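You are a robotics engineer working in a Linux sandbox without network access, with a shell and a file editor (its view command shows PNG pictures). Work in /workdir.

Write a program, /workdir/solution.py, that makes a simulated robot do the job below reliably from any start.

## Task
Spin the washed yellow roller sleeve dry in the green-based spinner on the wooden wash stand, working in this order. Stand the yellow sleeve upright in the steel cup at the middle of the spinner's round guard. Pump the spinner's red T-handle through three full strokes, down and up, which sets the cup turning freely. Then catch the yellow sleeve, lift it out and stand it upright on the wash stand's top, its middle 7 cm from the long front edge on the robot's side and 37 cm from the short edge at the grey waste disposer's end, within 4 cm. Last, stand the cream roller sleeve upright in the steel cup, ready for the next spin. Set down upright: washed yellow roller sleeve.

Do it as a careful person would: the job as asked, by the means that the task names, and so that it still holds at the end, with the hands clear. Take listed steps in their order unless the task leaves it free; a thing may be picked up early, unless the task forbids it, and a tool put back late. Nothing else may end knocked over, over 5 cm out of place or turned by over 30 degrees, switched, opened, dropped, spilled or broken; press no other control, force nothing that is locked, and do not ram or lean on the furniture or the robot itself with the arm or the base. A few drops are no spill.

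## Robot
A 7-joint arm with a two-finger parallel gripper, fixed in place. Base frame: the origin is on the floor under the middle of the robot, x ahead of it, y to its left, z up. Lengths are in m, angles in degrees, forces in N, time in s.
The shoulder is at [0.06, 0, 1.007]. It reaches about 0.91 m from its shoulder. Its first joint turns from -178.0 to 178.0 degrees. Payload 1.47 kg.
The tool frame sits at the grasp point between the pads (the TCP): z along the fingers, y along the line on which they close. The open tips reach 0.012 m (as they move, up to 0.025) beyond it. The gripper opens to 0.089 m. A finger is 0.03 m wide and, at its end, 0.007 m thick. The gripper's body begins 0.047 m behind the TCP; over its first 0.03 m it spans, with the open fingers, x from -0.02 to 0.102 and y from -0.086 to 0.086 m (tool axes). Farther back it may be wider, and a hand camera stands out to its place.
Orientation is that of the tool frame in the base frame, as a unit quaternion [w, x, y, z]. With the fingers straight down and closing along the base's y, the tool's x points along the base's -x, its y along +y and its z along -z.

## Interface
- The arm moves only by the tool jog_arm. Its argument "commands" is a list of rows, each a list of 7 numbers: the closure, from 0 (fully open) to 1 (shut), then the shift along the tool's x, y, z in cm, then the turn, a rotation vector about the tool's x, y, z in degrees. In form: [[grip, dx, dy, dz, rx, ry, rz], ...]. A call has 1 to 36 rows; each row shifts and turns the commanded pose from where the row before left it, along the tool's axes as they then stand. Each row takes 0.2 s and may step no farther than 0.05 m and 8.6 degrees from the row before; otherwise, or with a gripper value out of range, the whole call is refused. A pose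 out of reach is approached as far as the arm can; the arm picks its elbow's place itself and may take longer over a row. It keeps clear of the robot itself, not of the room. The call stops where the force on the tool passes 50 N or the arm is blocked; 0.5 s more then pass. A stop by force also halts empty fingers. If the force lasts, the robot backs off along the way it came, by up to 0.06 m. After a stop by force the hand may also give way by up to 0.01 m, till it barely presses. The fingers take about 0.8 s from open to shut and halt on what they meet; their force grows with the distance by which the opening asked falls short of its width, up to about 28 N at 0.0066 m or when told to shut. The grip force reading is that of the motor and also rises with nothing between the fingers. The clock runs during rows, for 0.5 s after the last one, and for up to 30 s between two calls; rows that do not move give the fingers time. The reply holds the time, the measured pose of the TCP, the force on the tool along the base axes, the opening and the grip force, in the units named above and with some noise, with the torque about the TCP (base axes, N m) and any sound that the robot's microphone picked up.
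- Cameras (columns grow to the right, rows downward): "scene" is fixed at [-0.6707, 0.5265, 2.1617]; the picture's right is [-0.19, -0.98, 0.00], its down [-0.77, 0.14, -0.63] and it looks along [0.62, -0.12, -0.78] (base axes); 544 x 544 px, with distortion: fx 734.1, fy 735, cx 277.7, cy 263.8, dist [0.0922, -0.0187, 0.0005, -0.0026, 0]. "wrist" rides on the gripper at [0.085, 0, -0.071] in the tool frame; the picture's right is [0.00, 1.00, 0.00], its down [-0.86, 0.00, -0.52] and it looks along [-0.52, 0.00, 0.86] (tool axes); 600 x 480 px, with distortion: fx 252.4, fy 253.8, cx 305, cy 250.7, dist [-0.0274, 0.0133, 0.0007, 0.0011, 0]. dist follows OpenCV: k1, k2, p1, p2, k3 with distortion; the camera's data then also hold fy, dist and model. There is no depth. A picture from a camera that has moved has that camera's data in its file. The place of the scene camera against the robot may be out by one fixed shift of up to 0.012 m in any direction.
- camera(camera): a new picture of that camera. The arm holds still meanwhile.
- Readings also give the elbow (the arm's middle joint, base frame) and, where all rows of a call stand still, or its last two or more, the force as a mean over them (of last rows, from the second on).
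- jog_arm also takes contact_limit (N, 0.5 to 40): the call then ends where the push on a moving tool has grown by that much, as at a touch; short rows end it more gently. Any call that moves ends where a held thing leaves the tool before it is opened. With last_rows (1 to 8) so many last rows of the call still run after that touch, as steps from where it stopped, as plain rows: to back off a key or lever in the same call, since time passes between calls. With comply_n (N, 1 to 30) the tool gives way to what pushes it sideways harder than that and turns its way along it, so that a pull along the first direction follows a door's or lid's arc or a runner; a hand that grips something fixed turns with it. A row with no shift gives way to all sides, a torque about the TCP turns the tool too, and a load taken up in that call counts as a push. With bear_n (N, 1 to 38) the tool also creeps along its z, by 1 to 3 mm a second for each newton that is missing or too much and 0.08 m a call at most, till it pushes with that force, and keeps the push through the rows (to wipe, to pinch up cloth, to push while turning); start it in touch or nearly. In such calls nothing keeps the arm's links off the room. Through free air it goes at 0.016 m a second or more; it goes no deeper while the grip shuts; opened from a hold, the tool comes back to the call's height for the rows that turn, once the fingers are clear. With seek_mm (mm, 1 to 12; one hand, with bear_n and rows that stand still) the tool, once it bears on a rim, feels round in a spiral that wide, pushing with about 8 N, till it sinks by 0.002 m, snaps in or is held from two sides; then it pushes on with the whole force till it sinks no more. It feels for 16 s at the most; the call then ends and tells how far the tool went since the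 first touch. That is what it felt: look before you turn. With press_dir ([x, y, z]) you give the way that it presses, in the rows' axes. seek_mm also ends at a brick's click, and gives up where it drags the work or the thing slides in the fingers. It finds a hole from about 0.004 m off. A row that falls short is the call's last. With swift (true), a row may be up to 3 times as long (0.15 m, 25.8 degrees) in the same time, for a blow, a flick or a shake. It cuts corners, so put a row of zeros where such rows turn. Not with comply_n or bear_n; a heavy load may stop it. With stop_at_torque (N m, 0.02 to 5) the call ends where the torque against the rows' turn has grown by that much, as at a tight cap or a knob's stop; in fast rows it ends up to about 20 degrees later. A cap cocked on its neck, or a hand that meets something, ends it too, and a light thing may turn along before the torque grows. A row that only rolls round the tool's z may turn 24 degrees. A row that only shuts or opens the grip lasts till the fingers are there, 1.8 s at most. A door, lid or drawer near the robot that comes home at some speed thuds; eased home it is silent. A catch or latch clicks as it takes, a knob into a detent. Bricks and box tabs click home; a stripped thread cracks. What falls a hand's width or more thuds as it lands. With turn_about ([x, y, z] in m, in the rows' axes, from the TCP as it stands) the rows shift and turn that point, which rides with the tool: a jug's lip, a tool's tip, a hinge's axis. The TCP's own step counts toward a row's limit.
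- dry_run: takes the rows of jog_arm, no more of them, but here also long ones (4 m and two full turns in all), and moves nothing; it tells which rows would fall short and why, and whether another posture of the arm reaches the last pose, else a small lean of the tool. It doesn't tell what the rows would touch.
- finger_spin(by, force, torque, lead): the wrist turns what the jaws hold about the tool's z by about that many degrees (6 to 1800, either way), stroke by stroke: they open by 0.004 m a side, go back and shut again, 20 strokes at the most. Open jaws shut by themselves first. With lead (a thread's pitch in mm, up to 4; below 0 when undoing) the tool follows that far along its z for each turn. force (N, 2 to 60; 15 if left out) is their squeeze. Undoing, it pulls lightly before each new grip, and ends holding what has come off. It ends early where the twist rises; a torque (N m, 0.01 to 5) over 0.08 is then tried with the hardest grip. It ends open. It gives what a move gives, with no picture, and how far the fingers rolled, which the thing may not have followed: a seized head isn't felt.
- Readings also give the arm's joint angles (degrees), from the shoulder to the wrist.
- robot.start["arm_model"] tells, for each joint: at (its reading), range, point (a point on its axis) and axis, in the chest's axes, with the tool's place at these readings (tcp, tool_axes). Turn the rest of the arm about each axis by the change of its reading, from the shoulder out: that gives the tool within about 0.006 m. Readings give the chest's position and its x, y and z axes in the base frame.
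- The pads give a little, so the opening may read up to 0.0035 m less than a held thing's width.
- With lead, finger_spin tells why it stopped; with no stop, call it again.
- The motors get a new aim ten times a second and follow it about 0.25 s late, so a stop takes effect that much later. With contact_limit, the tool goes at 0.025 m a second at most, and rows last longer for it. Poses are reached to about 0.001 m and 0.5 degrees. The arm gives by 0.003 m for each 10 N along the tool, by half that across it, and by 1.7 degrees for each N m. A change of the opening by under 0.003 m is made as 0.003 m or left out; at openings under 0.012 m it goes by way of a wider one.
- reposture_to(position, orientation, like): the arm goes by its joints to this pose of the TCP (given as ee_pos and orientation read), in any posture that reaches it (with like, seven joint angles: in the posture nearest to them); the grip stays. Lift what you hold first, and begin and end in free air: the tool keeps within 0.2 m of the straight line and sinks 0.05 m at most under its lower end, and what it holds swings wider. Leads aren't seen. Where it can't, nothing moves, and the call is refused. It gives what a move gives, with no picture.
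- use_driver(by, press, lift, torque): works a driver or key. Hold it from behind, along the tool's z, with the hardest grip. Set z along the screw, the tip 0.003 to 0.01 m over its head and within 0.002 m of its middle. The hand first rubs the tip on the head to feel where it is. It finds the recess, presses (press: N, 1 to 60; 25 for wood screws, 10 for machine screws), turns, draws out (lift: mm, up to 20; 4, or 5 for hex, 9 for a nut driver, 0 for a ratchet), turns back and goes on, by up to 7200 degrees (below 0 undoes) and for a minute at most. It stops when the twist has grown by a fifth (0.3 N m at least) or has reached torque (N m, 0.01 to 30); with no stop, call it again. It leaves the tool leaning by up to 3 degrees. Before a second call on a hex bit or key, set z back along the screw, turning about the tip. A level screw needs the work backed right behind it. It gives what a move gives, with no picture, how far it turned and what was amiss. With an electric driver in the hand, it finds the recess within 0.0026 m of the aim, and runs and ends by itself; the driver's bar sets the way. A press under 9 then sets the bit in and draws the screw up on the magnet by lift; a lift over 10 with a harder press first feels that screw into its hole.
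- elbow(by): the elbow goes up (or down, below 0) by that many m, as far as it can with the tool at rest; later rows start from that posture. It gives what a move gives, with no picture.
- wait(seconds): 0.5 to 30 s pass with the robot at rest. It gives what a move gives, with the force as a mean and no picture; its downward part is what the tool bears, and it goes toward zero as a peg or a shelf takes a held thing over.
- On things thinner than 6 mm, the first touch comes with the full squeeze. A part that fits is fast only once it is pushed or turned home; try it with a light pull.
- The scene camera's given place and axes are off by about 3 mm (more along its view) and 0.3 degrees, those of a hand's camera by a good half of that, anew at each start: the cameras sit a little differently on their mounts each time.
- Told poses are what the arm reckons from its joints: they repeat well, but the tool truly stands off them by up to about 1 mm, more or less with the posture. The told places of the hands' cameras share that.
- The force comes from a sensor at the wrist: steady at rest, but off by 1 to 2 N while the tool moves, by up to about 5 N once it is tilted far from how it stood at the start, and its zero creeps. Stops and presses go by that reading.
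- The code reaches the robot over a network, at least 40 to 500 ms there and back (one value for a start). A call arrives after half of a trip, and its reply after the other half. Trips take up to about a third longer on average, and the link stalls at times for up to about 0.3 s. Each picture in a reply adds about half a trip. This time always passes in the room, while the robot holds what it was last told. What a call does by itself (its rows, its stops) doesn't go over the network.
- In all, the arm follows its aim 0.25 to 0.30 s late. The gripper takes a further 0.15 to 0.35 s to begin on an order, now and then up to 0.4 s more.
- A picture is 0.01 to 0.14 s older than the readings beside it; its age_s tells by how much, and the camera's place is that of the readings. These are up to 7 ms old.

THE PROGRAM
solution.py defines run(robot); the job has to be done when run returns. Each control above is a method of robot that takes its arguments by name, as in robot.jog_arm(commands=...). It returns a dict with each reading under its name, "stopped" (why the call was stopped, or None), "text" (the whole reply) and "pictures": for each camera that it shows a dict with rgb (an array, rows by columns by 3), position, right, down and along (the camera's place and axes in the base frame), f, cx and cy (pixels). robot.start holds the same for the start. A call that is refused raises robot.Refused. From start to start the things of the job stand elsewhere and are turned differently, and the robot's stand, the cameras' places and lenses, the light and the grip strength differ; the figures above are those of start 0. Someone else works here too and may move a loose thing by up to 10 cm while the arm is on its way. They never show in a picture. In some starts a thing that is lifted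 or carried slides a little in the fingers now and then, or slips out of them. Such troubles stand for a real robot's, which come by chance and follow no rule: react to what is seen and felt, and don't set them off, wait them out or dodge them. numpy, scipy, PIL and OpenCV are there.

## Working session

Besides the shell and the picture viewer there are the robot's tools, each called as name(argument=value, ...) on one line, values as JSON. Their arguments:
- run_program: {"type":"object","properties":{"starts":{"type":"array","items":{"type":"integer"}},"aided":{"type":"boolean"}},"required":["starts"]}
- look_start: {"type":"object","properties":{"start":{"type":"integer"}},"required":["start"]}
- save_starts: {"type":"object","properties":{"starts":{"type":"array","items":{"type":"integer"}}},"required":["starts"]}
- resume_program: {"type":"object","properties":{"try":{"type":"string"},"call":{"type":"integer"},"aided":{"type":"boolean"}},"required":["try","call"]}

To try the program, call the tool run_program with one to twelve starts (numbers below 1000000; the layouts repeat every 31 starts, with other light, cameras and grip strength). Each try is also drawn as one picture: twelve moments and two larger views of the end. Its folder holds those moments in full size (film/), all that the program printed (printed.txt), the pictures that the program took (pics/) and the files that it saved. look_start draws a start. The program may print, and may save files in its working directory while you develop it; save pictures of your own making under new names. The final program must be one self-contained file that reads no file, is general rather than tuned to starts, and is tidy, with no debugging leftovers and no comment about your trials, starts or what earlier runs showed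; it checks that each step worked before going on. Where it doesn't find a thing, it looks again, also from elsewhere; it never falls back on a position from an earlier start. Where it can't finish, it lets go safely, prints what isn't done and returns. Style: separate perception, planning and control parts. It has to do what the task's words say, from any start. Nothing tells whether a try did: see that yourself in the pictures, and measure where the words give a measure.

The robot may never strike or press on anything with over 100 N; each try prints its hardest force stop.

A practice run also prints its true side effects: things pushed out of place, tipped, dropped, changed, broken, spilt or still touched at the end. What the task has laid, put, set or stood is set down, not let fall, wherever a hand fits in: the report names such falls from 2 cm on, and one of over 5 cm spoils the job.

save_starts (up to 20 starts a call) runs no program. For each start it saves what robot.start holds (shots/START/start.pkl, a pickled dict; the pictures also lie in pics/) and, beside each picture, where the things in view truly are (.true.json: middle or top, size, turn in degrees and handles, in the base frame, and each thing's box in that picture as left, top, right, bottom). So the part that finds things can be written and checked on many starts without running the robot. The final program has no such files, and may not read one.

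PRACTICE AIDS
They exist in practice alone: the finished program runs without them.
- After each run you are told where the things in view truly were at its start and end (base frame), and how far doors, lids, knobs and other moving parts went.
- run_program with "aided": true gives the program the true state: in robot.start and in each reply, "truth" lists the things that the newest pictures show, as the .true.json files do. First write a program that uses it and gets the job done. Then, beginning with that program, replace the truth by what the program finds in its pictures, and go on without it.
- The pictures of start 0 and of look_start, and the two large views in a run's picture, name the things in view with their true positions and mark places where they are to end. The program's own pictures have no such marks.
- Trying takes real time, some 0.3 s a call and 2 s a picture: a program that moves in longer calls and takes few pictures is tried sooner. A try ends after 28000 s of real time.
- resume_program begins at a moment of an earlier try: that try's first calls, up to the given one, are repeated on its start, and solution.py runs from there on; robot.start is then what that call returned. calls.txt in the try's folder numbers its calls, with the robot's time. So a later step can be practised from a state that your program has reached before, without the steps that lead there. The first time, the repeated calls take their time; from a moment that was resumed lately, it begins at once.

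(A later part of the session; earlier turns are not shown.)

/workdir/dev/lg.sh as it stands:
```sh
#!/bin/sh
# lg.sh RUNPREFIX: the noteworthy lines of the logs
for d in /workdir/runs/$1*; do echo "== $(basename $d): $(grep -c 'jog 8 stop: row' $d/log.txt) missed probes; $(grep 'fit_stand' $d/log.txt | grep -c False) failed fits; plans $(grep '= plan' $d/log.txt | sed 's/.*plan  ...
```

run_program(starts=[14,96,45,132,133,134,135,137,140,141,142,143])

```text
start 14: the program ran to its end; ended at 199 s after 104 calls; force stops 0; side effects: none; picture: runs/022_start14/film.png
truly, at the start (base frame, m): washed roller sleeve middle [0.27, -0.457, 1.014], turned 38.0 degrees; roller spinner cup top [0.544, -0.389, 0.952], turned -135.0 degrees; roller spinner plunger middle [0.438, -0.495, 1.122], slid to -0.0 (shut 0.0, open 0.08); wash stand top top [0.382, -0.58, 0.9], turned -135.0 degrees; roller sleeve middle [0.424, -0.305, 1.014], turned -85.0 degrees
truly, at the end (base frame, m): washed roller sleeve middle [0.269, -0.508, 1.014], turned 10.0 degrees; roller spinner cup top [0.544, -0.389, 0.952], turned -179.0 degrees; roller spinner plunger middle [0.438, -0.495, 1.122], slid to -0.0 (shut 0.0, open 0.08); wash stand top top [0.382, -0.58, 0.9], turned -135.0 degrees; roller sleeve middle [0.545, -0.39, 1.066], turned -69.0 degrees; water heater switch middle [0.404, -0.475, 1.415], turned to -7.0 degrees (shut -7.0, open 7.0); water heater thermostat middle [0.52, -0.35, 1.405], turned to 0.0 degrees (shut 0.0, open 160.0); waste disposer reset button middle [0.194, -0.682, 1.162], slid to -0.0 (shut 0.0, open 0.003)
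truly, parts that move: roller spinner plunger slides from 0 (shut) to 80 (open) mm: -0 at the start, -0 to 80 on the way, -0 at the end; water heater thermostat turns from 0 (shut) to 160 (open) degrees: 0 at the start, 0 to 0 on the way, 0 at the end; water heater switch turns from -7 (shut) to 7 (open) degrees: -7 at the start, -7 to -7 on the way, -7 at the end; water heater inlet valve turns from 90 (shut) to 0 (open) degrees: 90 at the start, 90 to 90 on the way, 90 at the end; roller spinner spindle turns from 0 (shut) to 360 (open) degrees: 0 at the start, -0.2 to 7517.8 on the way, 7515.8 at the end; waste disposer reset button slides from 0 (shut) to 3 (open) mm: -0 at the start, -0 to -0 on the way, -0 at the end; waste disposer shaft turns from 0 (shut) to 360 (open) degrees: 0 at the start, 0 to 0 on the way, 0 at the end; waste disposer switch turns from -7 (shut) to 7 (open) degrees: -7 at the start, -7 to -7 on the way, -7 at the end
Done: the yellow sleeve is spun and stands on the wash stand, the cream one stands in the cup.

start 96: the program ran to its end; ended at 362 s after 254 calls; force stops 0; side effects: none; picture: runs/022_start96/film.png
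truly, at the start (base frame, m): washed roller sleeve middle [0.258, 0.425, 1.014], turned 154.0 degrees; roller spinner plunger middle [0.283, 0.58, 1.122], slid to -0.0 (shut 0.0, open 0.08); wash stand top top [0.368, 0.523, 0.9], turned -45.0 degrees; roller sleeve middle [0.074, 0.59, 1.014], turned -133.0 degrees; waste disposer reset button middle [0.47, 0.336, 1.162], slid to -0.0 (shut 0.0, open 0.003); waste disposer switch middle [0.492, 0.203, 0.94], turned to -7.0 degrees (shut -7.0, open 7.0); hex crank wrench middle [0.333, 0.296, 0.907], turned -45.0 degrees; waste disposer shaft middle [0.523, 0.339, 0.986], turned to 0.0 degrees (shut 0.0, open 360.0)
truly, at the end (base frame, m): washed roller sleeve middle [0.296, 0.41, 1.014], turned -155.0 degrees; roller spinner cup top [0.177, 0.686, 0.952], turned 18.0 degrees; roller spinner plunger middle [0.283, 0.58, 1.122], slid to -0.0 (shut 0.0, open 0.08); roller sleeve middle [0.177, 0.687, 1.066], turned -160.0 degrees; water heater switch middle [0.263, 0.546, 1.415], turned to -7.0 degrees (shut -7.0, open 7.0); waste disposer reset button middle [0.47, 0.336, 1.162], slid to -0.0 (shut 0.0, open 0.003); water heater thermostat middle [0.138, 0.661, 1.405], turned to 0.0 degrees (shut 0.0, open 160.0)
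truly, parts that move: roller spinner plunger slides from 0 (shut) to 80 (open) mm: -0 at the start, -0 to 80 on the way, -0 at the end; waste disposer reset button slides from 0 (shut) to 3 (open) mm: -0 at the start, -0 to -0 on the way, -0 at the end; waste disposer switch turns from -7 (shut) to 7 (open) degrees: -7 at the start, -7 to -7 on the way, -7 at the end; waste disposer shaft turns from 0 (shut) to 360 (open) degrees: 0 at the start, 0 to 0 on the way, 0 at the end; water heater switch turns from -7 (shut) to 7 (open) degrees: -7 at the start, -7 to -7 on the way, -7 at the end; water heater thermostat turns from 0 (shut) to 160 (open) degrees: 0 at the start, 0 to 0 on the way, 0 at the end; water heater inlet valve turns from 90 (shut) to 0 (open) degrees: 90 at the start, 90 to 90 on the way, 90 at the end; roller spinner spindle turns from 0 (shut) to 360 (open) degrees: 0 at the start, -12.7 to 7263.8 on the way, 7262.9 at the end
Done: the yellow sleeve is spun and stands on the wash stand, the cream one stands in the cup.

start 45: the program ran to its end; ended at 297 s after 213 calls; force stops 0; side effects: none; picture: runs/022_start45/film.png
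truly, at the start (base frame, m): washed roller sleeve middle [0.27, -0.457, 1.014], turned 38.0 degrees; roller spinner cup top [0.544, -0.389, 0.952], turned -135.0 degrees; roller spinner plunger middle [0.438, -0.495, 1.122], slid to -0.0 (shut 0.0, open 0.08); wash stand top top [0.382, -0.58, 0.9], turned -135.0 degrees; roller sleeve middle [0.424, -0.305, 1.014], turned -85.0 degrees
truly, at the end (base frame, m): washed roller sleeve middle [0.27, -0.507, 1.014], turned 101.0 degrees; roller spinner cup top [0.544, -0.389, 0.952], turned -85.0 degrees; roller spinner plunger middle [0.438, -0.495, 1.122], slid to -0.0 (shut 0.0, open 0.08); wash stand top top [0.382, -0.58, 0.9], turned -135.0 degrees; roller sleeve middle [0.543, -0.388, 1.066], turned -92.0 degrees; water heater switch middle [0.404, -0.475, 1.415], turned to -7.0 degrees (shut -7.0, open 7.0); water heater thermostat middle [0.52, -0.35, 1.405], turned to 0.0 degrees (shut 0.0, open 160.0); water heater inlet valve middle [0.653, -0.503, 1.23], turned to 90.0 degrees (shut 90.0, open 0.0)
truly, parts that move: roller spinner plunger slides from 0 (shut) to 80 (open) mm: -0 at the start, -0 to 80 on the way, -0 at the end; water heater thermostat turns from 0 (shut) to 160 (open) degrees: 0 at the start, 0 to 0 on the way, 0 at the end; water heater switch turns from -7 (shut) to 7 (open) degrees: -7 at the start, -7 to -7 on the way, -7 at the end; water heater inlet valve turns from 90 (shut) to 0 (open) degrees: 90 at the start, 90 to 90 on the way, 90 at the end; roller spinner spindle turns from 0 (shut) to 360 (open) degrees: 0 at the start, -1.3 to 7610.5 on the way, 7609.9 at the end; waste disposer reset button slides from 0 (shut) to 3 (open) mm: -0 at the start, -0 to -0 on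 the way, -0 at the end; waste disposer shaft turns from 0 (shut) to 360 (open) degrees: 0 at the start, 0 to 0 on the way, 0 at the end; waste disposer switch turns from -7 (shut) to 7 (open) degrees: -7 at the start, -7 to -7 on the way, -7 at the end
Done: the yellow sleeve is spun and stands on the wash stand, the cream one stands in the cup.

start 132: the program ran to its end; ended at 190 s after 105 calls; force stops 0; side effects: none; picture: runs/022_start132/film.png
truly, at the start (base frame, m): washed roller sleeve middle [0.375, -0.255, 1.014], turned 106.0 degrees; roller spinner plunger middle [0.509, -0.283, 1.122], slid to -0.0 (shut 0.0, open 0.08); wash stand top top [0.453, -0.368, 0.9], turned -135.0 degrees; roller sleeve middle [0.501, -0.088, 1.014], turned -93.0 degrees; water heater thermostat middle [0.59, -0.138, 1.405], turned to 0.0 degrees (shut 0.0, open 160.0); water heater switch middle [0.475, -0.263, 1.415], turned to -7.0 degrees (shut -7.0, open 7.0)
truly, at the end (base frame, m): washed roller sleeve middle [0.34, -0.298, 1.014], turned -52.0 degrees; roller spinner plunger middle [0.509, -0.283, 1.122], slid to -0.0 (shut 0.0, open 0.08); wash stand top top [0.453, -0.368, 0.9], turned -135.0 degrees; roller sleeve middle [0.616, -0.177, 1.066], turned -130.0 degrees; water heater switch middle [0.475, -0.263, 1.415], turned to -7.0 degrees (shut -7.0, open 7.0); water heater thermostat middle [0.59, -0.138, 1.405], turned to 0.0 degrees (shut 0.0, open 160.0); waste disposer reset button middle [0.265, -0.47, 1.162], slid to -0.0 (shut 0.0, open 0.003)
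truly, parts that move: roller spinner plunger slides from 0 (shut) to 80 (open) mm: -0 at the start, -0 to 80 on the way, -0 at the end; water heater thermostat turns from 0 (shut) to 160 (open) degrees: 0 at the start, 0 to 0 on the way, 0 at the end; water heater switch turns from -7 (shut) to 7 (open) degrees: -7 at the start, -7 to -7 on the way, -7 at the end; water heater inlet valve turns from 90 (shut) to 0 (open) degrees: 90 at the start, 90 to 90 on the way, 90 at the end; roller spinner spindle turns from 0 (shut) to 360 (open) degrees: 0 at the start, 0 to 7377.5 on the way, 7376.3 at the end; waste disposer reset button slides from 0 (shut) to 3 (open) mm: -0 at the start, -0 to -0 on the way, -0 at the end; waste disposer shaft turns from 0 (shut) to 360 (open) degrees: 0 at the start, 0 to 0 on the way, 0 at the end; waste disposer switch turns from -7 (shut) to 7 (open) degrees: -7 at the start, -7 to -7 on the way, -7 at the end
Done: the yellow sleeve is spun and stands on the wash stand, the cream one stands in the cup.

start 133: the program ran to its end; ended at 198 s after 113 calls; force stops 0; side effects: none; picture: runs/022_start133/film.png
truly, at the start (base frame, m): washed roller sleeve middle [0.413, 0.33, 1.014], turned 133.0 degrees; roller spinner cup top [0.353, 0.58, 0.952], turned -45.0 degrees; roller spinner plunger middle [0.459, 0.474, 1.122], slid to -0.0 (shut 0.0, open 0.08); wash stand top top [0.544, 0.417, 0.9], turned -45.0 degrees; roller sleeve middle [0.249, 0.477, 1.014], turned 166.0 degrees; water heater switch middle [0.439, 0.44, 1.415], turned to -7.0 degrees (shut -7.0, open 7.0); water heater thermostat middle [0.314, 0.555, 1.405], turned to 0.0 degrees (shut 0.0, open 160.0)
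truly, at the end (base frame, m): washed roller sleeve middle [0.473, 0.304, 1.014], turned -44.0 degrees; roller spinner plunger middle [0.459, 0.474, 1.122], slid to -0.0 (shut 0.0, open 0.08); wash stand top top [0.544, 0.417, 0.9], turned -45.0 degrees; roller sleeve middle [0.351, 0.581, 1.066], turned 163.0 degrees; water heater switch middle [0.439, 0.44, 1.415], turned to -7.0 degrees (shut -7.0, open 7.0); water heater thermostat middle [0.314, 0.555, 1.405], turned to 0.0 degrees (shut 0.0, open 160.0)
truly, parts that move: roller spinner plunger slides from 0 (shut) to 80 (open) mm: -0 at the start, -0 to 80 on the way, -0 at the end; water heater switch turns from -7 (shut) to 7 (open) degrees: -7 at the start, -7 to -7 on the way, -7 at the end; water heater thermostat turns from 0 (shut) to 160 (open) degrees: 0 at the start, 0 to 0 on the way, 0 at the end; water heater inlet valve turns from 90 (shut) to 0 (open) degrees: 90 at the start, 90 to 90 on the way, 90 at the end; roller spinner spindle turns from 0 (shut) to 360 (open) degrees: 0 at the start, -1.6 to 7404.2 on the way, 7402.2 at the end; waste disposer reset button slides from 0 (shut) to 3 (open) mm: -0 at the start, -0 to -0 on the way, -0 at the end; waste disposer shaft turns from 0 (shut) to 360 (open) degrees: 0 at the start, 0 to 0 on the way, 0 at the end; waste disposer switch turns from -7 (shut) to 7 (open) degrees: -7 at the start, -7 to -7 on the way, -7 at the end
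Done: the yellow sleeve is spun and stands on the wash stand, the cream one stands in the cup.

start 134: the program ran to its end; ended at 190 s after 106 calls; force stops 0; side effects: none; picture: runs/022_start134/film.png
truly, at the start (base frame, m): washed roller sleeve middle [0.361, 0.218, 1.014], turned 92.0 degrees; roller spinner plunger middle [0.51, 0.11, 1.122], slid to -0.0 (shut 0.0, open 0.08); wash stand top top [0.53, 0.01, 0.9], turned -90.0 degrees; roller sleeve middle [0.375, 0.385, 1.014], turned -90.0 degrees; water heater switch middle [0.471, 0.1, 1.415], turned to -7.0 degrees (shut -7.0, open 7.0); water heater thermostat middle [0.465, 0.27, 1.405], turned to 0.0 degrees (shut 0.0, open 160.0); waste disposer reset button middle [0.47, -0.195, 1.162], slid to -0.0 (shut 0.0, open 0.003); water heater inlet valve middle [0.668, 0.257, 1.23], turned to 90.0 degrees (shut 90.0, open 0.0)
truly, at the end (base frame, m): washed roller sleeve middle [0.4, -0.02, 1.014], turned 74.0 degrees; roller spinner plunger middle [0.51, 0.11, 1.122], slid to -0.0 (shut 0.0, open 0.08); wash stand top top [0.53, 0.01, 0.9], turned -90.0 degrees; roller sleeve middle [0.51, 0.259, 1.066], turned -130.0 degrees; water heater thermostat middle [0.465, 0.27, 1.405], turned to 0.0 degrees (shut 0.0, open 160.0); water heater switch middle [0.471, 0.1, 1.415], turned to -7.0 degrees (shut -7.0, open 7.0); water heater inlet valve middle [0.668, 0.257, 1.23], turned to 90.0 degrees (shut 90.0, open 0.0); roller spinner spindle middle [0.51, 0.26, 0.97], turned to 7569.2 degrees (shut 0.0, open 360.0); waste disposer reset button middle [0.47, -0.195, 1.162], slid to -0.0 (shut 0.0, open 0.003)
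truly, parts that move: roller spinner plunger slides from 0 (shut) to 80 (open) mm: -0 at the start, -0 to 80 on the way, -0 at the end; water heater switch turns from -7 (shut) to 7 (open) degrees: -7 at the start, -7 to -7 on the way, -7 at the end; water heater thermostat turns from 0 (shut) to 160 (open) degrees: 0 at the start, 0 to 0 on the way, 0 at the end; waste disposer reset button slides from 0 (shut) to 3 (open) mm: -0 at the start, -0 to -0 on the way, -0 at the end; water heater inlet valve turns from 90 (shut) to 0 (open) degrees: 90 at the start, 90 to 90 on the way, 90 at the end; roller spinner spindle turns from 0 (shut) to 360 (open) degrees: 0 at the start, 0 to 7570 on the way, 7569.2 at the end; waste disposer shaft turns from 0 (shut) to 360 (open) degrees: 0 at the start, 0 to 0 on the way, 0 at the end; waste disposer switch turns from -7 (shut) to 7 (open) degrees: -7 at the start, -7 to -7 on the way, -7 at the end
Done: the yellow sleeve is spun and stands on the wash stand, the cream one stands in the cup.

start 135: the program ran to its end; ended at 211 s after 111 calls; force stops 0; side effects: none; picture: runs/022_start135/film.png
truly, at the start (base frame, m): washed roller sleeve middle [0.56, 0.283, 1.014], turned 133.0 degrees; roller spinner cup top [0.459, 0.545, 0.952], turned -45.0 degrees; roller spinner plunger middle [0.566, 0.439, 1.122], slid to -0.0 (shut 0.0, open 0.08); wash stand top top [0.65, 0.382, 0.9], turned -45.0 degrees; roller sleeve middle [0.406, 0.404, 1.014], turned -45.0 degrees; water heater switch middle [0.545, 0.404, 1.415], turned to -7.0 degrees (shut -7.0, open 7.0); water heater thermostat middle [0.42, 0.52, 1.405], turned to 0.0 degrees (shut 0.0, open 160.0)
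truly, at the end (base frame, m): washed roller sleeve middle [0.576, 0.27, 1.014], turned -128.0 degrees; roller spinner plunger middle [0.566, 0.439, 1.122], slid to -0.0 (shut 0.0, open 0.08); wash stand top top [0.65, 0.382, 0.9], turned -45.0 degrees; roller sleeve middle [0.46, 0.544, 1.066], turned -24.0 degrees; water heater switch middle [0.545, 0.404, 1.415], turned to -7.0 degrees (shut -7.0, open 7.0); water heater thermostat middle [0.42, 0.52, 1.405], turned to 0.0 degrees (shut 0.0, open 160.0)
truly, parts that move: roller spinner plunger slides from 0 (shut) to 80 (open) mm: -0 at the start, -0 to 80 on the way, -0 at the end; water heater switch turns from -7 (shut) to 7 (open) degrees: -7 at the start, -7 to -7 on the way, -7 at the end; water heater thermostat turns from 0 (shut) to 160 (open) degrees: 0 at the start, 0 to 0 on the way, 0 at the end; water heater inlet valve turns from 90 (shut) to 0 (open) degrees: 90 at the start, 90 to 90 on the way, 90 at the end; roller spinner spindle turns from 0 (shut) to 360 (open) degrees: 0 at the start, 0 to 7636.4 on the way, 7635.5 at the end; waste disposer reset button slides from 0 (shut) to 3 (open) mm: -0 at the start, -0 to -0 on the way, -0 at the end; waste disposer shaft turns from 0 (shut) to 360 (open) degrees: 0 at the start, 0 to 0 on the way, 0 at the end; waste disposer switch turns from -7 (shut) to 7 (open) degrees: -7 at the start, -7 to -7 on the way, -7 at the end
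Done: the yellow sleeve is spun and stands on the wash stand, the cream one stands in the cup.

start 137: the program ran to its end; ended at 191 s after 108 calls; force stops 0; side effects: none; picture: runs/022_start137/film.png
truly, at the start (base frame, m): washed roller sleeve middle [0.358, -0.238, 1.014], turned 169.0 degrees; roller spinner plunger middle [0.438, -0.353, 1.122], slid to -0.0 (shut 0.0, open 0.08); wash stand top top [0.382, -0.438, 0.9], turned -135.0 degrees; roller sleeve middle [0.484, -0.102, 1.014], turned -124.0 degrees; water heater switch middle [0.404, -0.333, 1.415], turned to -7.0 degrees (shut -7.0, open 7.0); water heater thermostat middle [0.52, -0.208, 1.405], turned to 0.0 degrees (shut 0.0, open 160.0); waste disposer reset button middle [0.195, -0.541, 1.162], slid to -0.0 (shut 0.0, open 0.003)
truly, at the end (base frame, m): washed roller sleeve middle [0.269, -0.368, 1.014], turned 95.0 degrees; roller spinner plunger middle [0.438, -0.353, 1.122], slid to -0.0 (shut 0.0, open 0.08); wash stand top top [0.382, -0.438, 0.9], turned -135.0 degrees; roller sleeve middle [0.545, -0.249, 1.066], turned -127.0 degrees; water heater switch middle [0.404, -0.333, 1.415], turned to -7.0 degrees (shut -7.0, open 7.0); waste disposer reset button middle [0.195, -0.541, 1.162], slid to -0.0 (shut 0.0, open 0.003); water heater thermostat middle [0.52, -0.208, 1.405], turned to 0.0 degrees (shut 0.0, open 160.0); hex crank wrench middle [0.155, -0.404, 0.907], turned -135.0 degrees
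truly, parts that move: roller spinner plunger slides from 0 (shut) to 80 (open) mm: -0 at the start, -0 to 80 on the way, -0 at the end; water heater switch turns from -7 (shut) to 7 (open) degrees: -7 at the start, -7 to -7 on the way, -7 at the end; water heater thermostat turns from 0 (shut) to 160 (open) degrees: 0 at the start, 0 to 0 on the way, 0 at the end; waste disposer reset button slides from 0 (shut) to 3 (open) mm: -0 at the start, -0 to -0 on the way, -0 at the end; waste disposer shaft turns from 0 (shut) to 360 (open) degrees: 0 at the start, 0 to 0 on the way, 0 at the end; water heater inlet valve turns from 90 (shut) to 0 (open) degrees: 90 at the start, 90 to 90 on the way, 90 at the end; roller spinner spindle turns from 0 (shut) to 360 (open) degrees: 0 at the start, 0 to 7862.7 on the way, 7862.7 at the end; waste disposer switch turns from -7 (shut) to 7 (open) degrees: -7 at the start, -7 to -7 on the way, -7 at the end
Done: the yellow sleeve is spun and stands on the wash stand, the cream one stands in the cup.

start 140: the program ran to its end; ended at 197 s after 110 calls; force stops 0; side effects: none; picture: runs/022_start140/film.png
truly, at the start (base frame, m): washed roller sleeve middle [0.333, 0.248, 1.014], turned -62.0 degrees; roller spinner plunger middle [0.495, 0.297, 1.122], slid to -0.0 (shut 0.0, open 0.08); wash stand top top [0.58, 0.24, 0.9], turned -45.0 degrees; roller sleeve middle [0.212, 0.389, 1.014], turned 52.0 degrees; water heater switch middle [0.475, 0.263, 1.415], turned to -7.0 degrees (shut -7.0, open 7.0); waste disposer reset button middle [0.682, 0.053, 1.162], slid to -0.0 (shut 0.0, open 0.003); water heater thermostat middle [0.35, 0.378, 1.405], turned to 0.0 degrees (shut 0.0, open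 160.0); hex crank wrench middle [0.546, 0.013, 0.907], turned -45.0 degrees
truly, at the end (base frame, m): washed roller sleeve middle [0.512, 0.129, 1.014], turned 138.0 degrees; roller spinner cup top [0.389, 0.403, 0.952], turned 130.0 degrees; roller spinner plunger middle [0.495, 0.297, 1.122], slid to -0.0 (shut 0.0, open 0.08); wash stand top top [0.58, 0.24, 0.9], turned -45.0 degrees; roller sleeve middle [0.39, 0.404, 1.066], turned 42.0 degrees; hex crank wrench middle [0.546, 0.013, 0.907], turned -45.0 degrees; waste disposer reset button middle [0.682, 0.053, 1.162], slid to -0.0 (shut 0.0, open 0.003); water heater switch middle [0.475, 0.263, 1.415], turned to -7.0 degrees (shut -7.0, open 7.0); water heater thermostat middle [0.35, 0.378, 1.405], turned to 0.0 degrees (shut 0.0, open 160.0)
truly, parts that move: roller spinner plunger slides from 0 (shut) to 80 (open) mm: -0 at the start, -0 to 80 on the way, -0 at the end; water heater switch turns from -7 (shut) to 7 (open) degrees: -7 at the start, -7 to -7 on the way, -7 at the end; waste disposer reset button slides from 0 (shut) to 3 (open) mm: -0 at the start, -0 to -0 on the way, -0 at the end; water heater thermostat turns from 0 (shut) to 160 (open) degrees: 0 at the start, 0 to 0 on the way, 0 at the end; water heater inlet valve turns from 90 (shut) to 0 (open) degrees: 90 at the start, 90 to 90 on the way, 90 at the end; roller spinner spindle turns from 0 (shut) to 360 (open) degrees: 0 at the start, -0.5 to 7737 on the way, 7735.4 at the end; waste disposer shaft turns from 0 (shut) to 360 (open) degrees: 0 at the start, 0 to 0 on the way, 0 at the end; waste disposer switch turns from -7 (shut) to 7 (open) degrees: -7 at the start, -7 to -7 on the way, -7 at the end
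Done: the yellow sleeve is spun and stands on the wash stand, the cream one stands in the cup.

start 141: the program ran to its end; ended at 206 s after 115 calls; force stops 0; side effects: none; picture: runs/022_start141/film.png
truly, at the start (base frame, m): washed roller sleeve middle [0.371, 0.171, 1.014], turned -9.0 degrees; roller spinner plunger middle [0.51, 0.21, 1.122], slid to -0.0 (shut 0.0, open 0.08); wash stand top top [0.53, 0.11, 0.9], turned -90.0 degrees; roller sleeve middle [0.373, 0.283, 1.014], turned -90.0 degrees; water heater switch middle [0.472, 0.2, 1.415], turned to -7.0 degrees (shut -7.0, open 7.0); water heater thermostat middle [0.465, 0.37, 1.405], turned to 0.0 degrees (shut 0.0, open 160.0); waste disposer reset button middle [0.47, -0.095, 1.162], slid to -0.0 (shut 0.0, open 0.003)
truly, at the end (base frame, m): washed roller sleeve middle [0.399, 0.083, 1.014], turned 148.0 degrees; roller spinner cup top [0.51, 0.36, 0.952], turned 73.0 degrees; roller spinner plunger middle [0.51, 0.21, 1.122], slid to -0.0 (shut 0.0, open 0.08); wash stand top top [0.53, 0.11, 0.9], turned -90.0 degrees; roller sleeve middle [0.512, 0.361, 1.066], turned -98.0 degrees; water heater switch middle [0.472, 0.2, 1.415], turned to -7.0 degrees (shut -7.0, open 7.0); water heater thermostat middle [0.465, 0.37, 1.405], turned to 0.0 degrees (shut 0.0, open 160.0); roller spinner spindle middle [0.51, 0.36, 0.97], turned to 7002.9 degrees (shut 0.0, open 360.0); water heater inlet valve middle [0.668, 0.356, 1.23], turned to 90.0 degrees (shut 90.0, open 0.0); waste disposer reset button middle [0.47, -0.095, 1.162], slid to -0.0 (shut 0.0, open 0.003)
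truly, parts that move: roller spinner plunger slides from 0 (shut) to 80 (open) mm: -0 at the start, -0 to 80 on the way, -0 at the end; water heater switch turns from -7 (shut) to 7 (open) degrees: -7 at the start, -7 to -7 on the way, -7 at the end; water heater thermostat turns from 0 (shut) to 160 (open) degrees: 0 at the start, 0 to 0 on the way, 0 at the end; waste disposer reset button slides from 0 (shut) to 3 (open) mm: -0 at the start, -0 to -0 on the way, -0 at the end; water heater inlet valve turns from 90 (shut) to 0 (open) degrees: 90 at the start, 90 to 90 on the way, 90 at the end; roller spinner spindle turns from 0 (shut) to 360 (open) degrees: 0 at the start, 0 to 7005.8 on the way, 7002.9 at the end; waste disposer shaft turns from 0 (shut) to 360 (open) degrees: 0 at the start, 0 to 0 on the way, 0 at the end; waste disposer switch turns from -7 (shut) to 7 (open) degrees: -7 at the start, -7 to -7 on the way, -7 at the end
Done: the yellow sleeve is spun and stands on the wash stand, the cream one stands in the cup.

start 142: the program ran to its end; ended at 11 s after 3 calls; force stops 0; side effects: none; picture: runs/022_start142/film.png
truly, at the start (base frame, m): washed roller sleeve middle [0.308, -0.429, 1.014], turned 6.0 degrees; roller spinner cup top [0.545, -0.389, 0.952], turned -135.0 degrees; roller spinner plunger middle [0.439, -0.495, 1.122], slid to -0.0 (shut 0.0, open 0.08); wash stand top top [0.382, -0.58, 0.9], turned -135.0 degrees; roller sleeve middle [0.467, -0.264, 1.014], turned -167.0 degrees; water heater thermostat middle [0.52, -0.35, 1.405], turned to 0.0 degrees (shut 0.0, open 160.0); water heater switch middle [0.404, -0.475, 1.415], turned to -7.0 degrees (shut -7.0, open 7.0)
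truly, at the end (base frame, m): washed roller sleeve middle [0.308, -0.429, 1.014], turned 6.0 degrees; roller spinner cup top [0.545, -0.389, 0.952], turned -135.0 degrees; roller spinner plunger middle [0.439, -0.495, 1.122], slid to -0.0 (shut 0.0, open 0.08); wash stand top top [0.382, -0.58, 0.9], turned -135.0 degrees; roller sleeve middle [0.467, -0.264, 1.014], turned -167.0 degrees; water heater thermostat middle [0.52, -0.35, 1.405], turned to 0.0 degrees (shut 0.0, open 160.0); water heater switch middle [0.404, -0.475, 1.415], turned to -7.0 degrees (shut -7.0, open 7.0)
truly, parts that move: roller spinner plunger slides from 0 (shut) to 80 (open) mm: -0 at the start, -0 to -0 on the way, -0 at the end; water heater thermostat turns from 0 (shut) to 160 (open) degrees: 0 at the start, 0 to 0 on the way, 0 at the end; water heater switch turns from -7 (shut) to 7 (open) degrees: -7 at the start, -7 to -7 on the way, -7 at the end
Stopped, as the sleeves are not both seen standing on the wash stand. Not done: finding the spinner and the sleeves; standing the yellow sleeve in the cup; pumping three strokes; standing the yellow sleeve on the wash stand; standing the cream sleeve in the cup; checking that the yellow sleeve is still in its place.

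start 143: the program ran to its end; ended at 185 s after 105 calls; force stops 0; side effects: none; picture: runs/022_start143/film.png
truly, at the start (base frame, m): washed roller sleeve middle [0.51, 0.041, 1.014], turned -90.0 degrees; roller spinner plunger middle [0.66, -0.04, 1.122], slid to -0.0 (shut 0.0, open 0.08); wash stand top top [0.68, -0.14, 0.9], turned -90.0 degrees; roller sleeve middle [0.52, 0.215, 1.014], turned -63.0 degrees; water heater switch middle [0.621, -0.05, 1.415], turned to -7.0 degrees (shut -7.0, open 7.0); water heater thermostat middle [0.615, 0.12, 1.405], turned to 0.0 degrees (shut 0.0, open 160.0)
truly, at the end (base frame, m): washed roller sleeve middle [0.551, -0.171, 1.014], turned -42.0 degrees; roller spinner plunger middle [0.66, -0.04, 1.122], slid to -0.0 (shut 0.0, open 0.08); wash stand top top [0.68, -0.14, 0.9], turned -90.0 degrees; roller sleeve middle [0.66, 0.112, 1.066], turned -78.0 degrees; water heater switch middle [0.621, -0.05, 1.415], turned to -7.0 degrees (shut -7.0, open 7.0); water heater thermostat middle [0.615, 0.12, 1.405], turned to 0.0 degrees (shut 0.0, open 160.0); waste disposer reset button middle [0.62, -0.345, 1.162], slid to -0.0 (shut 0.0, open 0.003)
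truly, parts that move: roller spinner plunger slides from 0 (shut) to 80 (open) mm: -0 at the start, -0 to 80 on the way, -0 at the end; water heater switch turns from -7 (shut) to 7 (open) degrees: -7 at the start, -7 to -7 on the way, -7 at the end; water heater thermostat turns from 0 (shut) to 160 (open) degrees: 0 at the start, 0 to 0 on the way, 0 at the end; water heater inlet valve turns from 90 (shut) to 0 (open) degrees: 90 at the start, 90 to 90 on the way, 90 at the end; roller spinner spindle turns from 0 (shut) to 360 (open) degrees: 0 at the start, -0.8 to 7256.1 on the way, 7255.3 at the end; waste disposer reset button slides from 0 (shut) to 3 (open) mm: -0 at the start, -0 to -0 on the way, -0 at the end; waste disposer shaft turns from 0 (shut) to 360 (open) degrees: 0 at the start, 0 to 0 on the way, 0 at the end; waste disposer switch turns from -7 (shut) to 7 (open) degrees: -7 at the start, -7 to -7 on the way, -7 at the end
Done: the yellow sleeve is spun and stands on the wash stand, the cream one stands in the cup.
```

```bash
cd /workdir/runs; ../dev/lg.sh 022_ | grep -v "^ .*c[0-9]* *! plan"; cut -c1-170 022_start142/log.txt
```

```text
== 022_start132: 0 missed probes; 0 failed fits; plans 0.9332 0.9715  minshare 0.86 0.95  search 0.8448 0.8475  ncc 0.73 sq 3.8 4.7  slide -0.6 Fmax 26.6
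== 022_start133: 1 missed probes; 0 failed fits; plans 0.9051 0.9431  minshare 0.91 0.95  search 0.8305 0.8305  ncc 0.84 sq 3.5 5.4  slide -1.4 Fmax 19.8
== 022_start134: 0 missed probes; 0 failed fits; plans 0.9710 0.9797  minshare 0.88 0.92  search 0.8706 0.8941  ncc 0.80 sq 4.2 5.4  slide -0.1 Fmax 27.7
== 022_start135: 0 missed probes; 0 failed fits; plans 0.9617 0.9778  minshare 0.75 0.94  search 0.9059 0.9153  ncc 0.52 sq 3.0 4.7  slide -1.1 Fmax 21.3
== 022_start137: 0 missed probes; 0 failed fits; plans 0.9597 0.9876  minshare 0.69 0.91  search 0.8475 0.8941  ncc 0.79 sq 2.4 5.1  slide -1.1 Fmax 35.9
== 022_start14: 0 missed probes; 0 failed fits; plans 0.9574 0.9600  minshare 0.88 0.88  search 0.9059 0.9059  ncc 0.47 sq 3.7 6.2  slide -0.4 Fmax 25.5
== 022_start140: 0 missed probes; 0 failed fits; plans 0.9710 0.9835  minshare 0.85 0.85  search 0.7412 0.7458  ncc 0.52 sq 1.8 3.7  slide -3.9 Fmax 26.6
== 022_start141: 0 missed probes; 0 failed fits; plans 0.8044 0.8601  minshare 0.91 0.92  search 0.7458 0.7882  ncc 0.63 sq 3.6 4.8  slide -0.6 Fmax 25.6
== 022_start142: 0 missed probes; 0 failed fits; plans 0.7711  minshare  search 0.9529 0.9647  ncc  sq  slide  Fmax 
   5.6 c2     ! view NoWay('the arm has no clear way')
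   5.6 c2     ! view NoWay('the arm has no clear way')
   5.6 c2     ! view NoWay('the arm has no clear way')
   5.6 c2     ! view NoWay('the arm has no clear way')
   5.6 c2     ! view NoWay('the arm has no clear way')
   5.6 c2     ! view NoWay('the arm has no clear way')
   5.6 c2   ! look_over Unfinished('the sleeves are not both seen standing on the wash stand')
== 022_start143: 0 missed probes; 0 failed fits; plans 0.9710 0.9928  minshare 0.82 0.93  search 0.8706 0.8941  ncc 0.45 sq 4.4 5.5  slide -0.7 Fmax 34.5
== 022_start45: 21 missed probes; 0 failed fits; plans 0.9570 0.9793  minshare 0.85 0.91  search 0.8136 0.8706  ncc 0.62 sq 1.6 5.0  slide -6.0 Fmax 25.4
== 022_start96: 28 missed probes; 0 failed fits; plans 0.8257 0.8924  minshare 0.96 0.96  search 0.8814 0.8941  ncc 0.23 sq 2.0 5.2  slide -15.5 Fmax 28.4
   0.0 c0   > find_spinner
   0.0 c0     = find_stand [ 0.5474 -0.3947  0.952 ] yaw -135.5 q 0.93
   0.0 c0     > view arr(7, 3) [0.4200, 0.6200]
   0.0 c0       = plan [6, 0.7711, 2.1457] vias [0] (0.5s)
   5.6 c2     = find_stand [ 0.5472 -0.3941  0.952 ] yaw -135.4 q 1.00
   5.6 c2     = fit_stand True [[48 24], [48 24]] cup(base) [ 0.5446 -0.3897  0.952 ] yaw -135.31 (0.1s)
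   5.6 c2   = search_sleeve yellow pic1 True [0.9529] [-0.0542 -0.1584  0.9   ] (0.1s)
   5.6 c2   = search_sleeve cream pic1 True [0.9647] [-0.2835 -0.1629  0.9   ] (0.1s)
   5.6 c2   > measure_spinner
   5.6 c2     > view arr(9, 3) [0.2700, 0.3800]
   5.6 c2       ! plan NoWay('the arm has no clear way')
   5.6 c2     ! view NoWay('the arm has no clear way')
   5.6 c2     > view arr(9, 3) [0.2700, 0.3800]
   5.6 c2       ! plan NoWay('the arm has no clear way')
   5.6 c2     ! view NoWay('the arm has no clear way')
   5.6 c2     = fit_stand True [[48 24], [48 24]] cup(base) [ 0.5446 -0.3897  0.952 ] yaw -135.31 (0.1s)
   5.6 c2   > look_over
   5.6 c2     > view arr(7, 3) [0.3500, 0.6000]
   5.6 c2       ! plan NoWay('the arm has no clear way')
   5.6 c2     ! view NoWay('the arm has no clear way')
   5.6 c2     > view arr(7, 3) [0.3500, 0.6000]
   5.6 c2       ! plan NoWay('the arm has no clear way')
   5.6 c2     ! view NoWay('the arm has no clear way')
   5.6 c2     > view arr(7, 3) [0.3500, 0.6000]
   5.6 c2       ! plan NoWay('the arm has no clear way')
   5.6 c2     ! view NoWay('the arm has no clear way')
   5.6 c2     > view arr(7, 3) [0.3500, 0.6000]
   5.6 c2       ! plan NoWay('the arm has no clear way')
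   5.6 c2     ! view NoWay('the arm has no clear way')
   5.6 c2   ! look_over Unfinished('the sleeves are not both seen standing on the wash stand')
   5.6 c2   > let_go
  10.6 c3   cpu 4
```

```bash
cd /workdir/runs; for s in 96 45; do grep -E "fit_stand|feel_for|follow|lower|sight_sl" 022_start$s/log.txt | awk '/feel_for/{p=1} /lower/{if(p)print; p=0} /fit_stand|sight_sl/{print} p' | cut -c1-140 | sed 's/  */ /g' | head -48; done
```

```text
 3.8 c2 = fit_stand True [[48 24], [40 24]] cup(base) [0.1758 0.685 0.952 ] yaw -45.12 (0.1s)
 17.3 c8 = fit_stand True [[133 72], [133 72]] cup(base) [0.1766 0.6857 0.952 ] yaw -45.02 (0.2s)
 26.9 c12 = sight_sleeve yellow [-0.0074 -0.146 0.9 ] base [0.259 0.425 0.9 ] (0.0s)
 29.0 c14 = sight_sleeve yellow [-0.0084 -0.1467 0.9 ] base [0.2577 0.4252 0.9 ] (0.0s)
 48.0 c29 > feel_for_cup P[-0.25 -0.02 0.952]
 53.5 c34 = follow pic14 ncc 0.25 slide -15.5 tilt 1.8 dfoot -5.4 gap 0.0399 sq 3.2 (0.4s)
 60.0 c39 = follow pic15 ncc 0.27 slide -14.6 tilt 3.2 dfoot -2.8 gap 0.0396 sq 2.6 (0.4s)
 65.5 c44 = follow pic16 ncc 0.28 slide -14.6 tilt 3.1 dfoot -3.1 gap 0.0396 sq 3.0 (0.4s)
 71.0 c49 = follow pic17 ncc 0.26 slide -14.5 tilt 3.3 dfoot -2.5 gap 0.0396 sq 2.6 (0.4s)
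 76.5 c54 = follow pic18 ncc 0.28 slide -14.5 tilt 3.4 dfoot -2.2 gap 0.0396 sq 2.4 (0.4s)
 81.9 c59 = follow pic19 ncc 0.27 slide -14.5 tilt 3.2 dfoot -2.6 gap 0.0396 sq 2.6 (0.4s)
 87.3 c64 = follow pic20 ncc 0.27 slide -14.5 tilt 3.5 dfoot -2.1 gap 0.0396 sq 2.1 (0.4s)
 92.8 c69 = follow pic21 ncc 0.28 slide -14.3 tilt 3.5 dfoot -2.0 gap 0.0396 sq 2.7 (0.4s)
 98.5 c74 = follow pic22 ncc 0.26 slide -14.6 tilt 3.2 dfoot -2.6 gap 0.0396 sq 2.6 (0.4s)
 104.1 c79 = follow pic23 ncc 0.27 slide -14.4 tilt 3.6 dfoot -1.9 gap 0.0396 sq 2.9 (0.4s)
 109.6 c84 = follow pic24 ncc 0.27 slide -14.2 tilt 3.8 dfoot -1.4 gap 0.0396 sq 3.0 (0.4s)
 115.2 c89 = follow pic25 ncc 0.28 slide -14.4 tilt 3.4 dfoot -2.3 gap 0.0396 sq 2.2 (0.5s)
 120.8 c94 = follow pic26 ncc 0.25 slide -14.4 tilt 3.4 dfoot -2.3 gap 0.0396 sq 2.2 (0.5s)
 126.5 c99 = follow pic27 ncc 0.27 slide -14.6 tilt 3.0 dfoot -3.3 gap 0.0396 sq 2.6 (0.6s)
 132.8 c104 = follow pic28 ncc 0.25 slide -14.6 tilt 3.0 dfoot -3.3 gap 0.0396 sq 3.1 (0.6s)
 138.5 c109 = follow pic29 ncc 0.27 slide -14.5 tilt 3.4 dfoot -2.0 gap 0.0396 sq 2.6 (0.6s)
 144.6 c114 = follow pic30 ncc 0.28 slide -14.6 tilt 3.3 dfoot -2.5 gap 0.0396 sq 2.7 (0.6s)
 150.6 c119 = follow pic31 ncc 0.27 slide -14.4 tilt 3.6 dfoot -1.8 gap 0.0396 sq 2.6 (0.6s)
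 156.1 c124 = follow pic32 ncc 0.27 slide -14.4 tilt 3.4 dfoot -2.3 gap 0.0396 sq 2.4 (0.6s)
 162.4 c129 = follow pic33 ncc 0.26 slide -14.9 tilt 3.1 dfoot -2.6 gap 0.0396 sq 3.0 (0.6s)
 168.3 c134 = follow pic34 ncc 0.26 slide -15.1 tilt 2.5 dfoot -3.8 gap 0.0396 sq 2.2 (0.5s)
 173.9 c139 = follow pic35 ncc 0.25 slide -15.1 tilt 2.5 dfoot -3.8 gap 0.0396 sq 2.8 (0.5s)
 180.3 c144 = follow pic36 ncc 0.26 slide -14.6 tilt 3.4 dfoot -1.9 gap 0.0396 sq 2.0 (0.5s)
 185.9 c149 = follow pic37 ncc 0.23 slide -14.6 tilt 3.4 dfoot -1.9 gap 0.0396 sq 2.6 (0.5s)
 191.7 c154 = follow pic38 ncc 0.25 slide -14.6 tilt 3.4 dfoot -1.9 gap 0.0396 sq 3.0 (0.4s)
 197.3 c159 = follow pic39 ncc 0.27 slide -14.6 tilt 3.4 dfoot -2.0 gap 0.0396 sq 2.7 (0.5s)
 203.2 c164 = follow pic40 ncc 0.25 slide -14.4 tilt 3.6 dfoot -1.5 gap 0.0396 sq 2.8 (0.6s)
 209.3 c169 = follow pic41 ncc 0.26 slide -15.0 tilt 2.6 dfoot -3.7 gap 0.0396 sq 2.6 (0.6s)
 214.9 c172 > lower 0.9520
 271.3 c200 = sight_sleeve yellow [-0.2492 -0.0206 0.952 ] base [0.1768 0.6847 0.952 ] (0.1s)
 273.9 c202 = sight_sleeve yellow [-0.2501 -0.019 0.952 ] base [0.1773 0.6865 0.952 ] (0.1s)
 317.9 c225 = sight_sleeve cream [-0.2546 -0.1599 0.9 ] base [0.0744 0.5901 0.9 ] (0.1s)
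 320.2 c227 = sight_sleeve cream [-0.2548 -0.1596 0.9 ] base [0.0745 0.5904 0.9 ] (0.1s)
 345.6 c246 > feel_for_cup P[-0.25 -0.02 0.952]
 350.9 c249 > lower 0.9520
 3.7 c2 = fit_stand True [[48 24], [39 24]] cup(base) [ 0.5434 -0.3879 0.952 ] yaw -134.98 (0.1s)
 9.2 c6 = fit_stand True [[118 72], [118 72]] cup(base) [ 0.5439 -0.3896 0.952 ] yaw -135.00 (0.2s)
 15.9 c10 = sight_sleeve yellow [-0.0088 -0.167 0.9 ] base [ 0.2694 -0.4562 0.9 ] (0.0s)
 18.3 c12 = sight_sleeve yellow [-0.0086 -0.1659 0.9 ] base [ 0.27 -0.4571 0.9 ] (0.0s)
 40.4 c29 > feel_for_cup P[-0.25 -0.02 0.952]
 46.1 c34 = follow pic15 ncc 0.65 slide -5.9 tilt 2.5 dfoot 6.9 gap 0.0400 sq 2.6 (0.3s)
 51.6 c39 = follow pic16 ncc 0.64 slide -5.0 tilt 0.6 dfoot 4.8 gap 0.0400 sq 2.4 (0.4s)
 56.4 c43 = follow pic17 ncc 0.64 slide -4.6 tilt 1.4 dfoot 6.8 gap 0.0400 sq 3.2 (0.4s)
 62.1 c48 = follow pic18 ncc 0.66 slide -4.7 tilt 0.8 dfoot 5.3 gap 0.0400 sq 2.8 (0.4s)
 67.5 c53 = follow pic19 ncc 0.64 slide -4.7 tilt 0.7 dfoot 5.2 gap 0.0400 sq 1.6 (0.4s)
 73.3 c58 = follow pic20 ncc 0.65 slide -4.5 tilt 0.4 dfoot 4.2 gap 0.0400 sq 2.6 (0.5s)
 78.7 c63 = follow pic21 ncc 0.63 slide -4.3 tilt 1.1 dfoot 5.8 gap 0.0400 sq 2.8 (0.4s)
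 84.1 c68 = follow pic22 ncc 0.66 slide -4.4 tilt 0.5 dfoot 4.4 gap 0.0400 sq 2.6 (0.5s)
 87.7 c71 = follow pic23 ncc 0.67 slide -4.5 tilt -0.3 dfoot 2.1 gap 0.0400 sq 2.2 (0.4s)
 93.6 c76 = follow pic24 ncc 0.63 slide -4.1 tilt 0.6 dfoot 4.4 gap 0.0400 sq 2.3 (0.5s)
 99.5 c81 = follow pic25 ncc 0.65 slide -4.0 tilt -0.2 dfoot 2.1 gap 0.0400 sq 2.5 (0.5s)
 105.3 c86 = follow pic26 ncc 0.64 slide -3.9 tilt 0.1 dfoot 2.7 gap 0.0400 sq 2.6 (0.5s)
 111.2 c91 = follow pic27 ncc 0.63 slide -4.0 tilt -0.6 dfoot 0.8 gap 0.0400 sq 2.4 (0.5s)
 116.6 c96 = follow pic28 ncc 0.64 slide -3.7 tilt 0.0 dfoot 2.2 gap 0.0400 sq 2.3 (0.6s)
 122.7 c101 = follow pic29 ncc 0.66 slide -3.4 tilt 0.2 dfoot 2.8 gap 0.0400 sq 2.5 (0.6s)
 128.5 c106 = follow pic30 ncc 0.64 slide -3.6 tilt -0.4 dfoot 1.0 gap 0.0400 sq 1.9 (0.6s)
 134.4 c111 = follow pic31 ncc 0.65 slide -3.3 tilt -0.1 dfoot 1.7 gap 0.0400 sq 2.7 (0.5s)
 140.2 c116 = follow pic32 ncc 0.65 slide -3.6 tilt -0.7 dfoot 0.4 gap 0.0400 sq 2.1 (0.6s)
 146.2 c121 = follow pic33 ncc 0.64 slide -3.6 tilt -1.3 dfoot -1.2 gap 0.0400 sq 3.2 (0.6s)
 152.1 c126 = follow pic34 ncc 0.64 slide -3.1 tilt -0.1 dfoot 1.5 gap 0.0400 sq 2.6 (0.6s)
 158.2 c131 = follow pic35 ncc 0.66 slide -3.1 tilt -0.7 dfoot -0.2 gap 0.0400 sq 2.1 (0.6s)
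 163.6 c134 > lower 0.9520
 216.8 c161 = sight_sleeve yellow [-0.2477 -0.0205 0.952 ] base [ 0.542 -0.3909 0.952 ] (0.1s)
 219.2 c163 = sight_sleeve yellow [-0.2472 -0.0184 0.952 ] base [ 0.543 -0.3927 0.952 ] (0.1s)
 261.4 c189 = sight_sleeve cream [-0.2246 -0.1681 0.9 ] base [ 0.4212 -0.3029 0.9 ] (0.1s)
 263.7 c191 = sight_sleeve cream [-0.2245 -0.1652 0.9 ] base [ 0.4232 -0.305 0.9 ] (0.1s)
 280.7 c205 > feel_for_cup P[-0.25 -0.02 0.952]
 286.1 c208 > lower 0.9520
```

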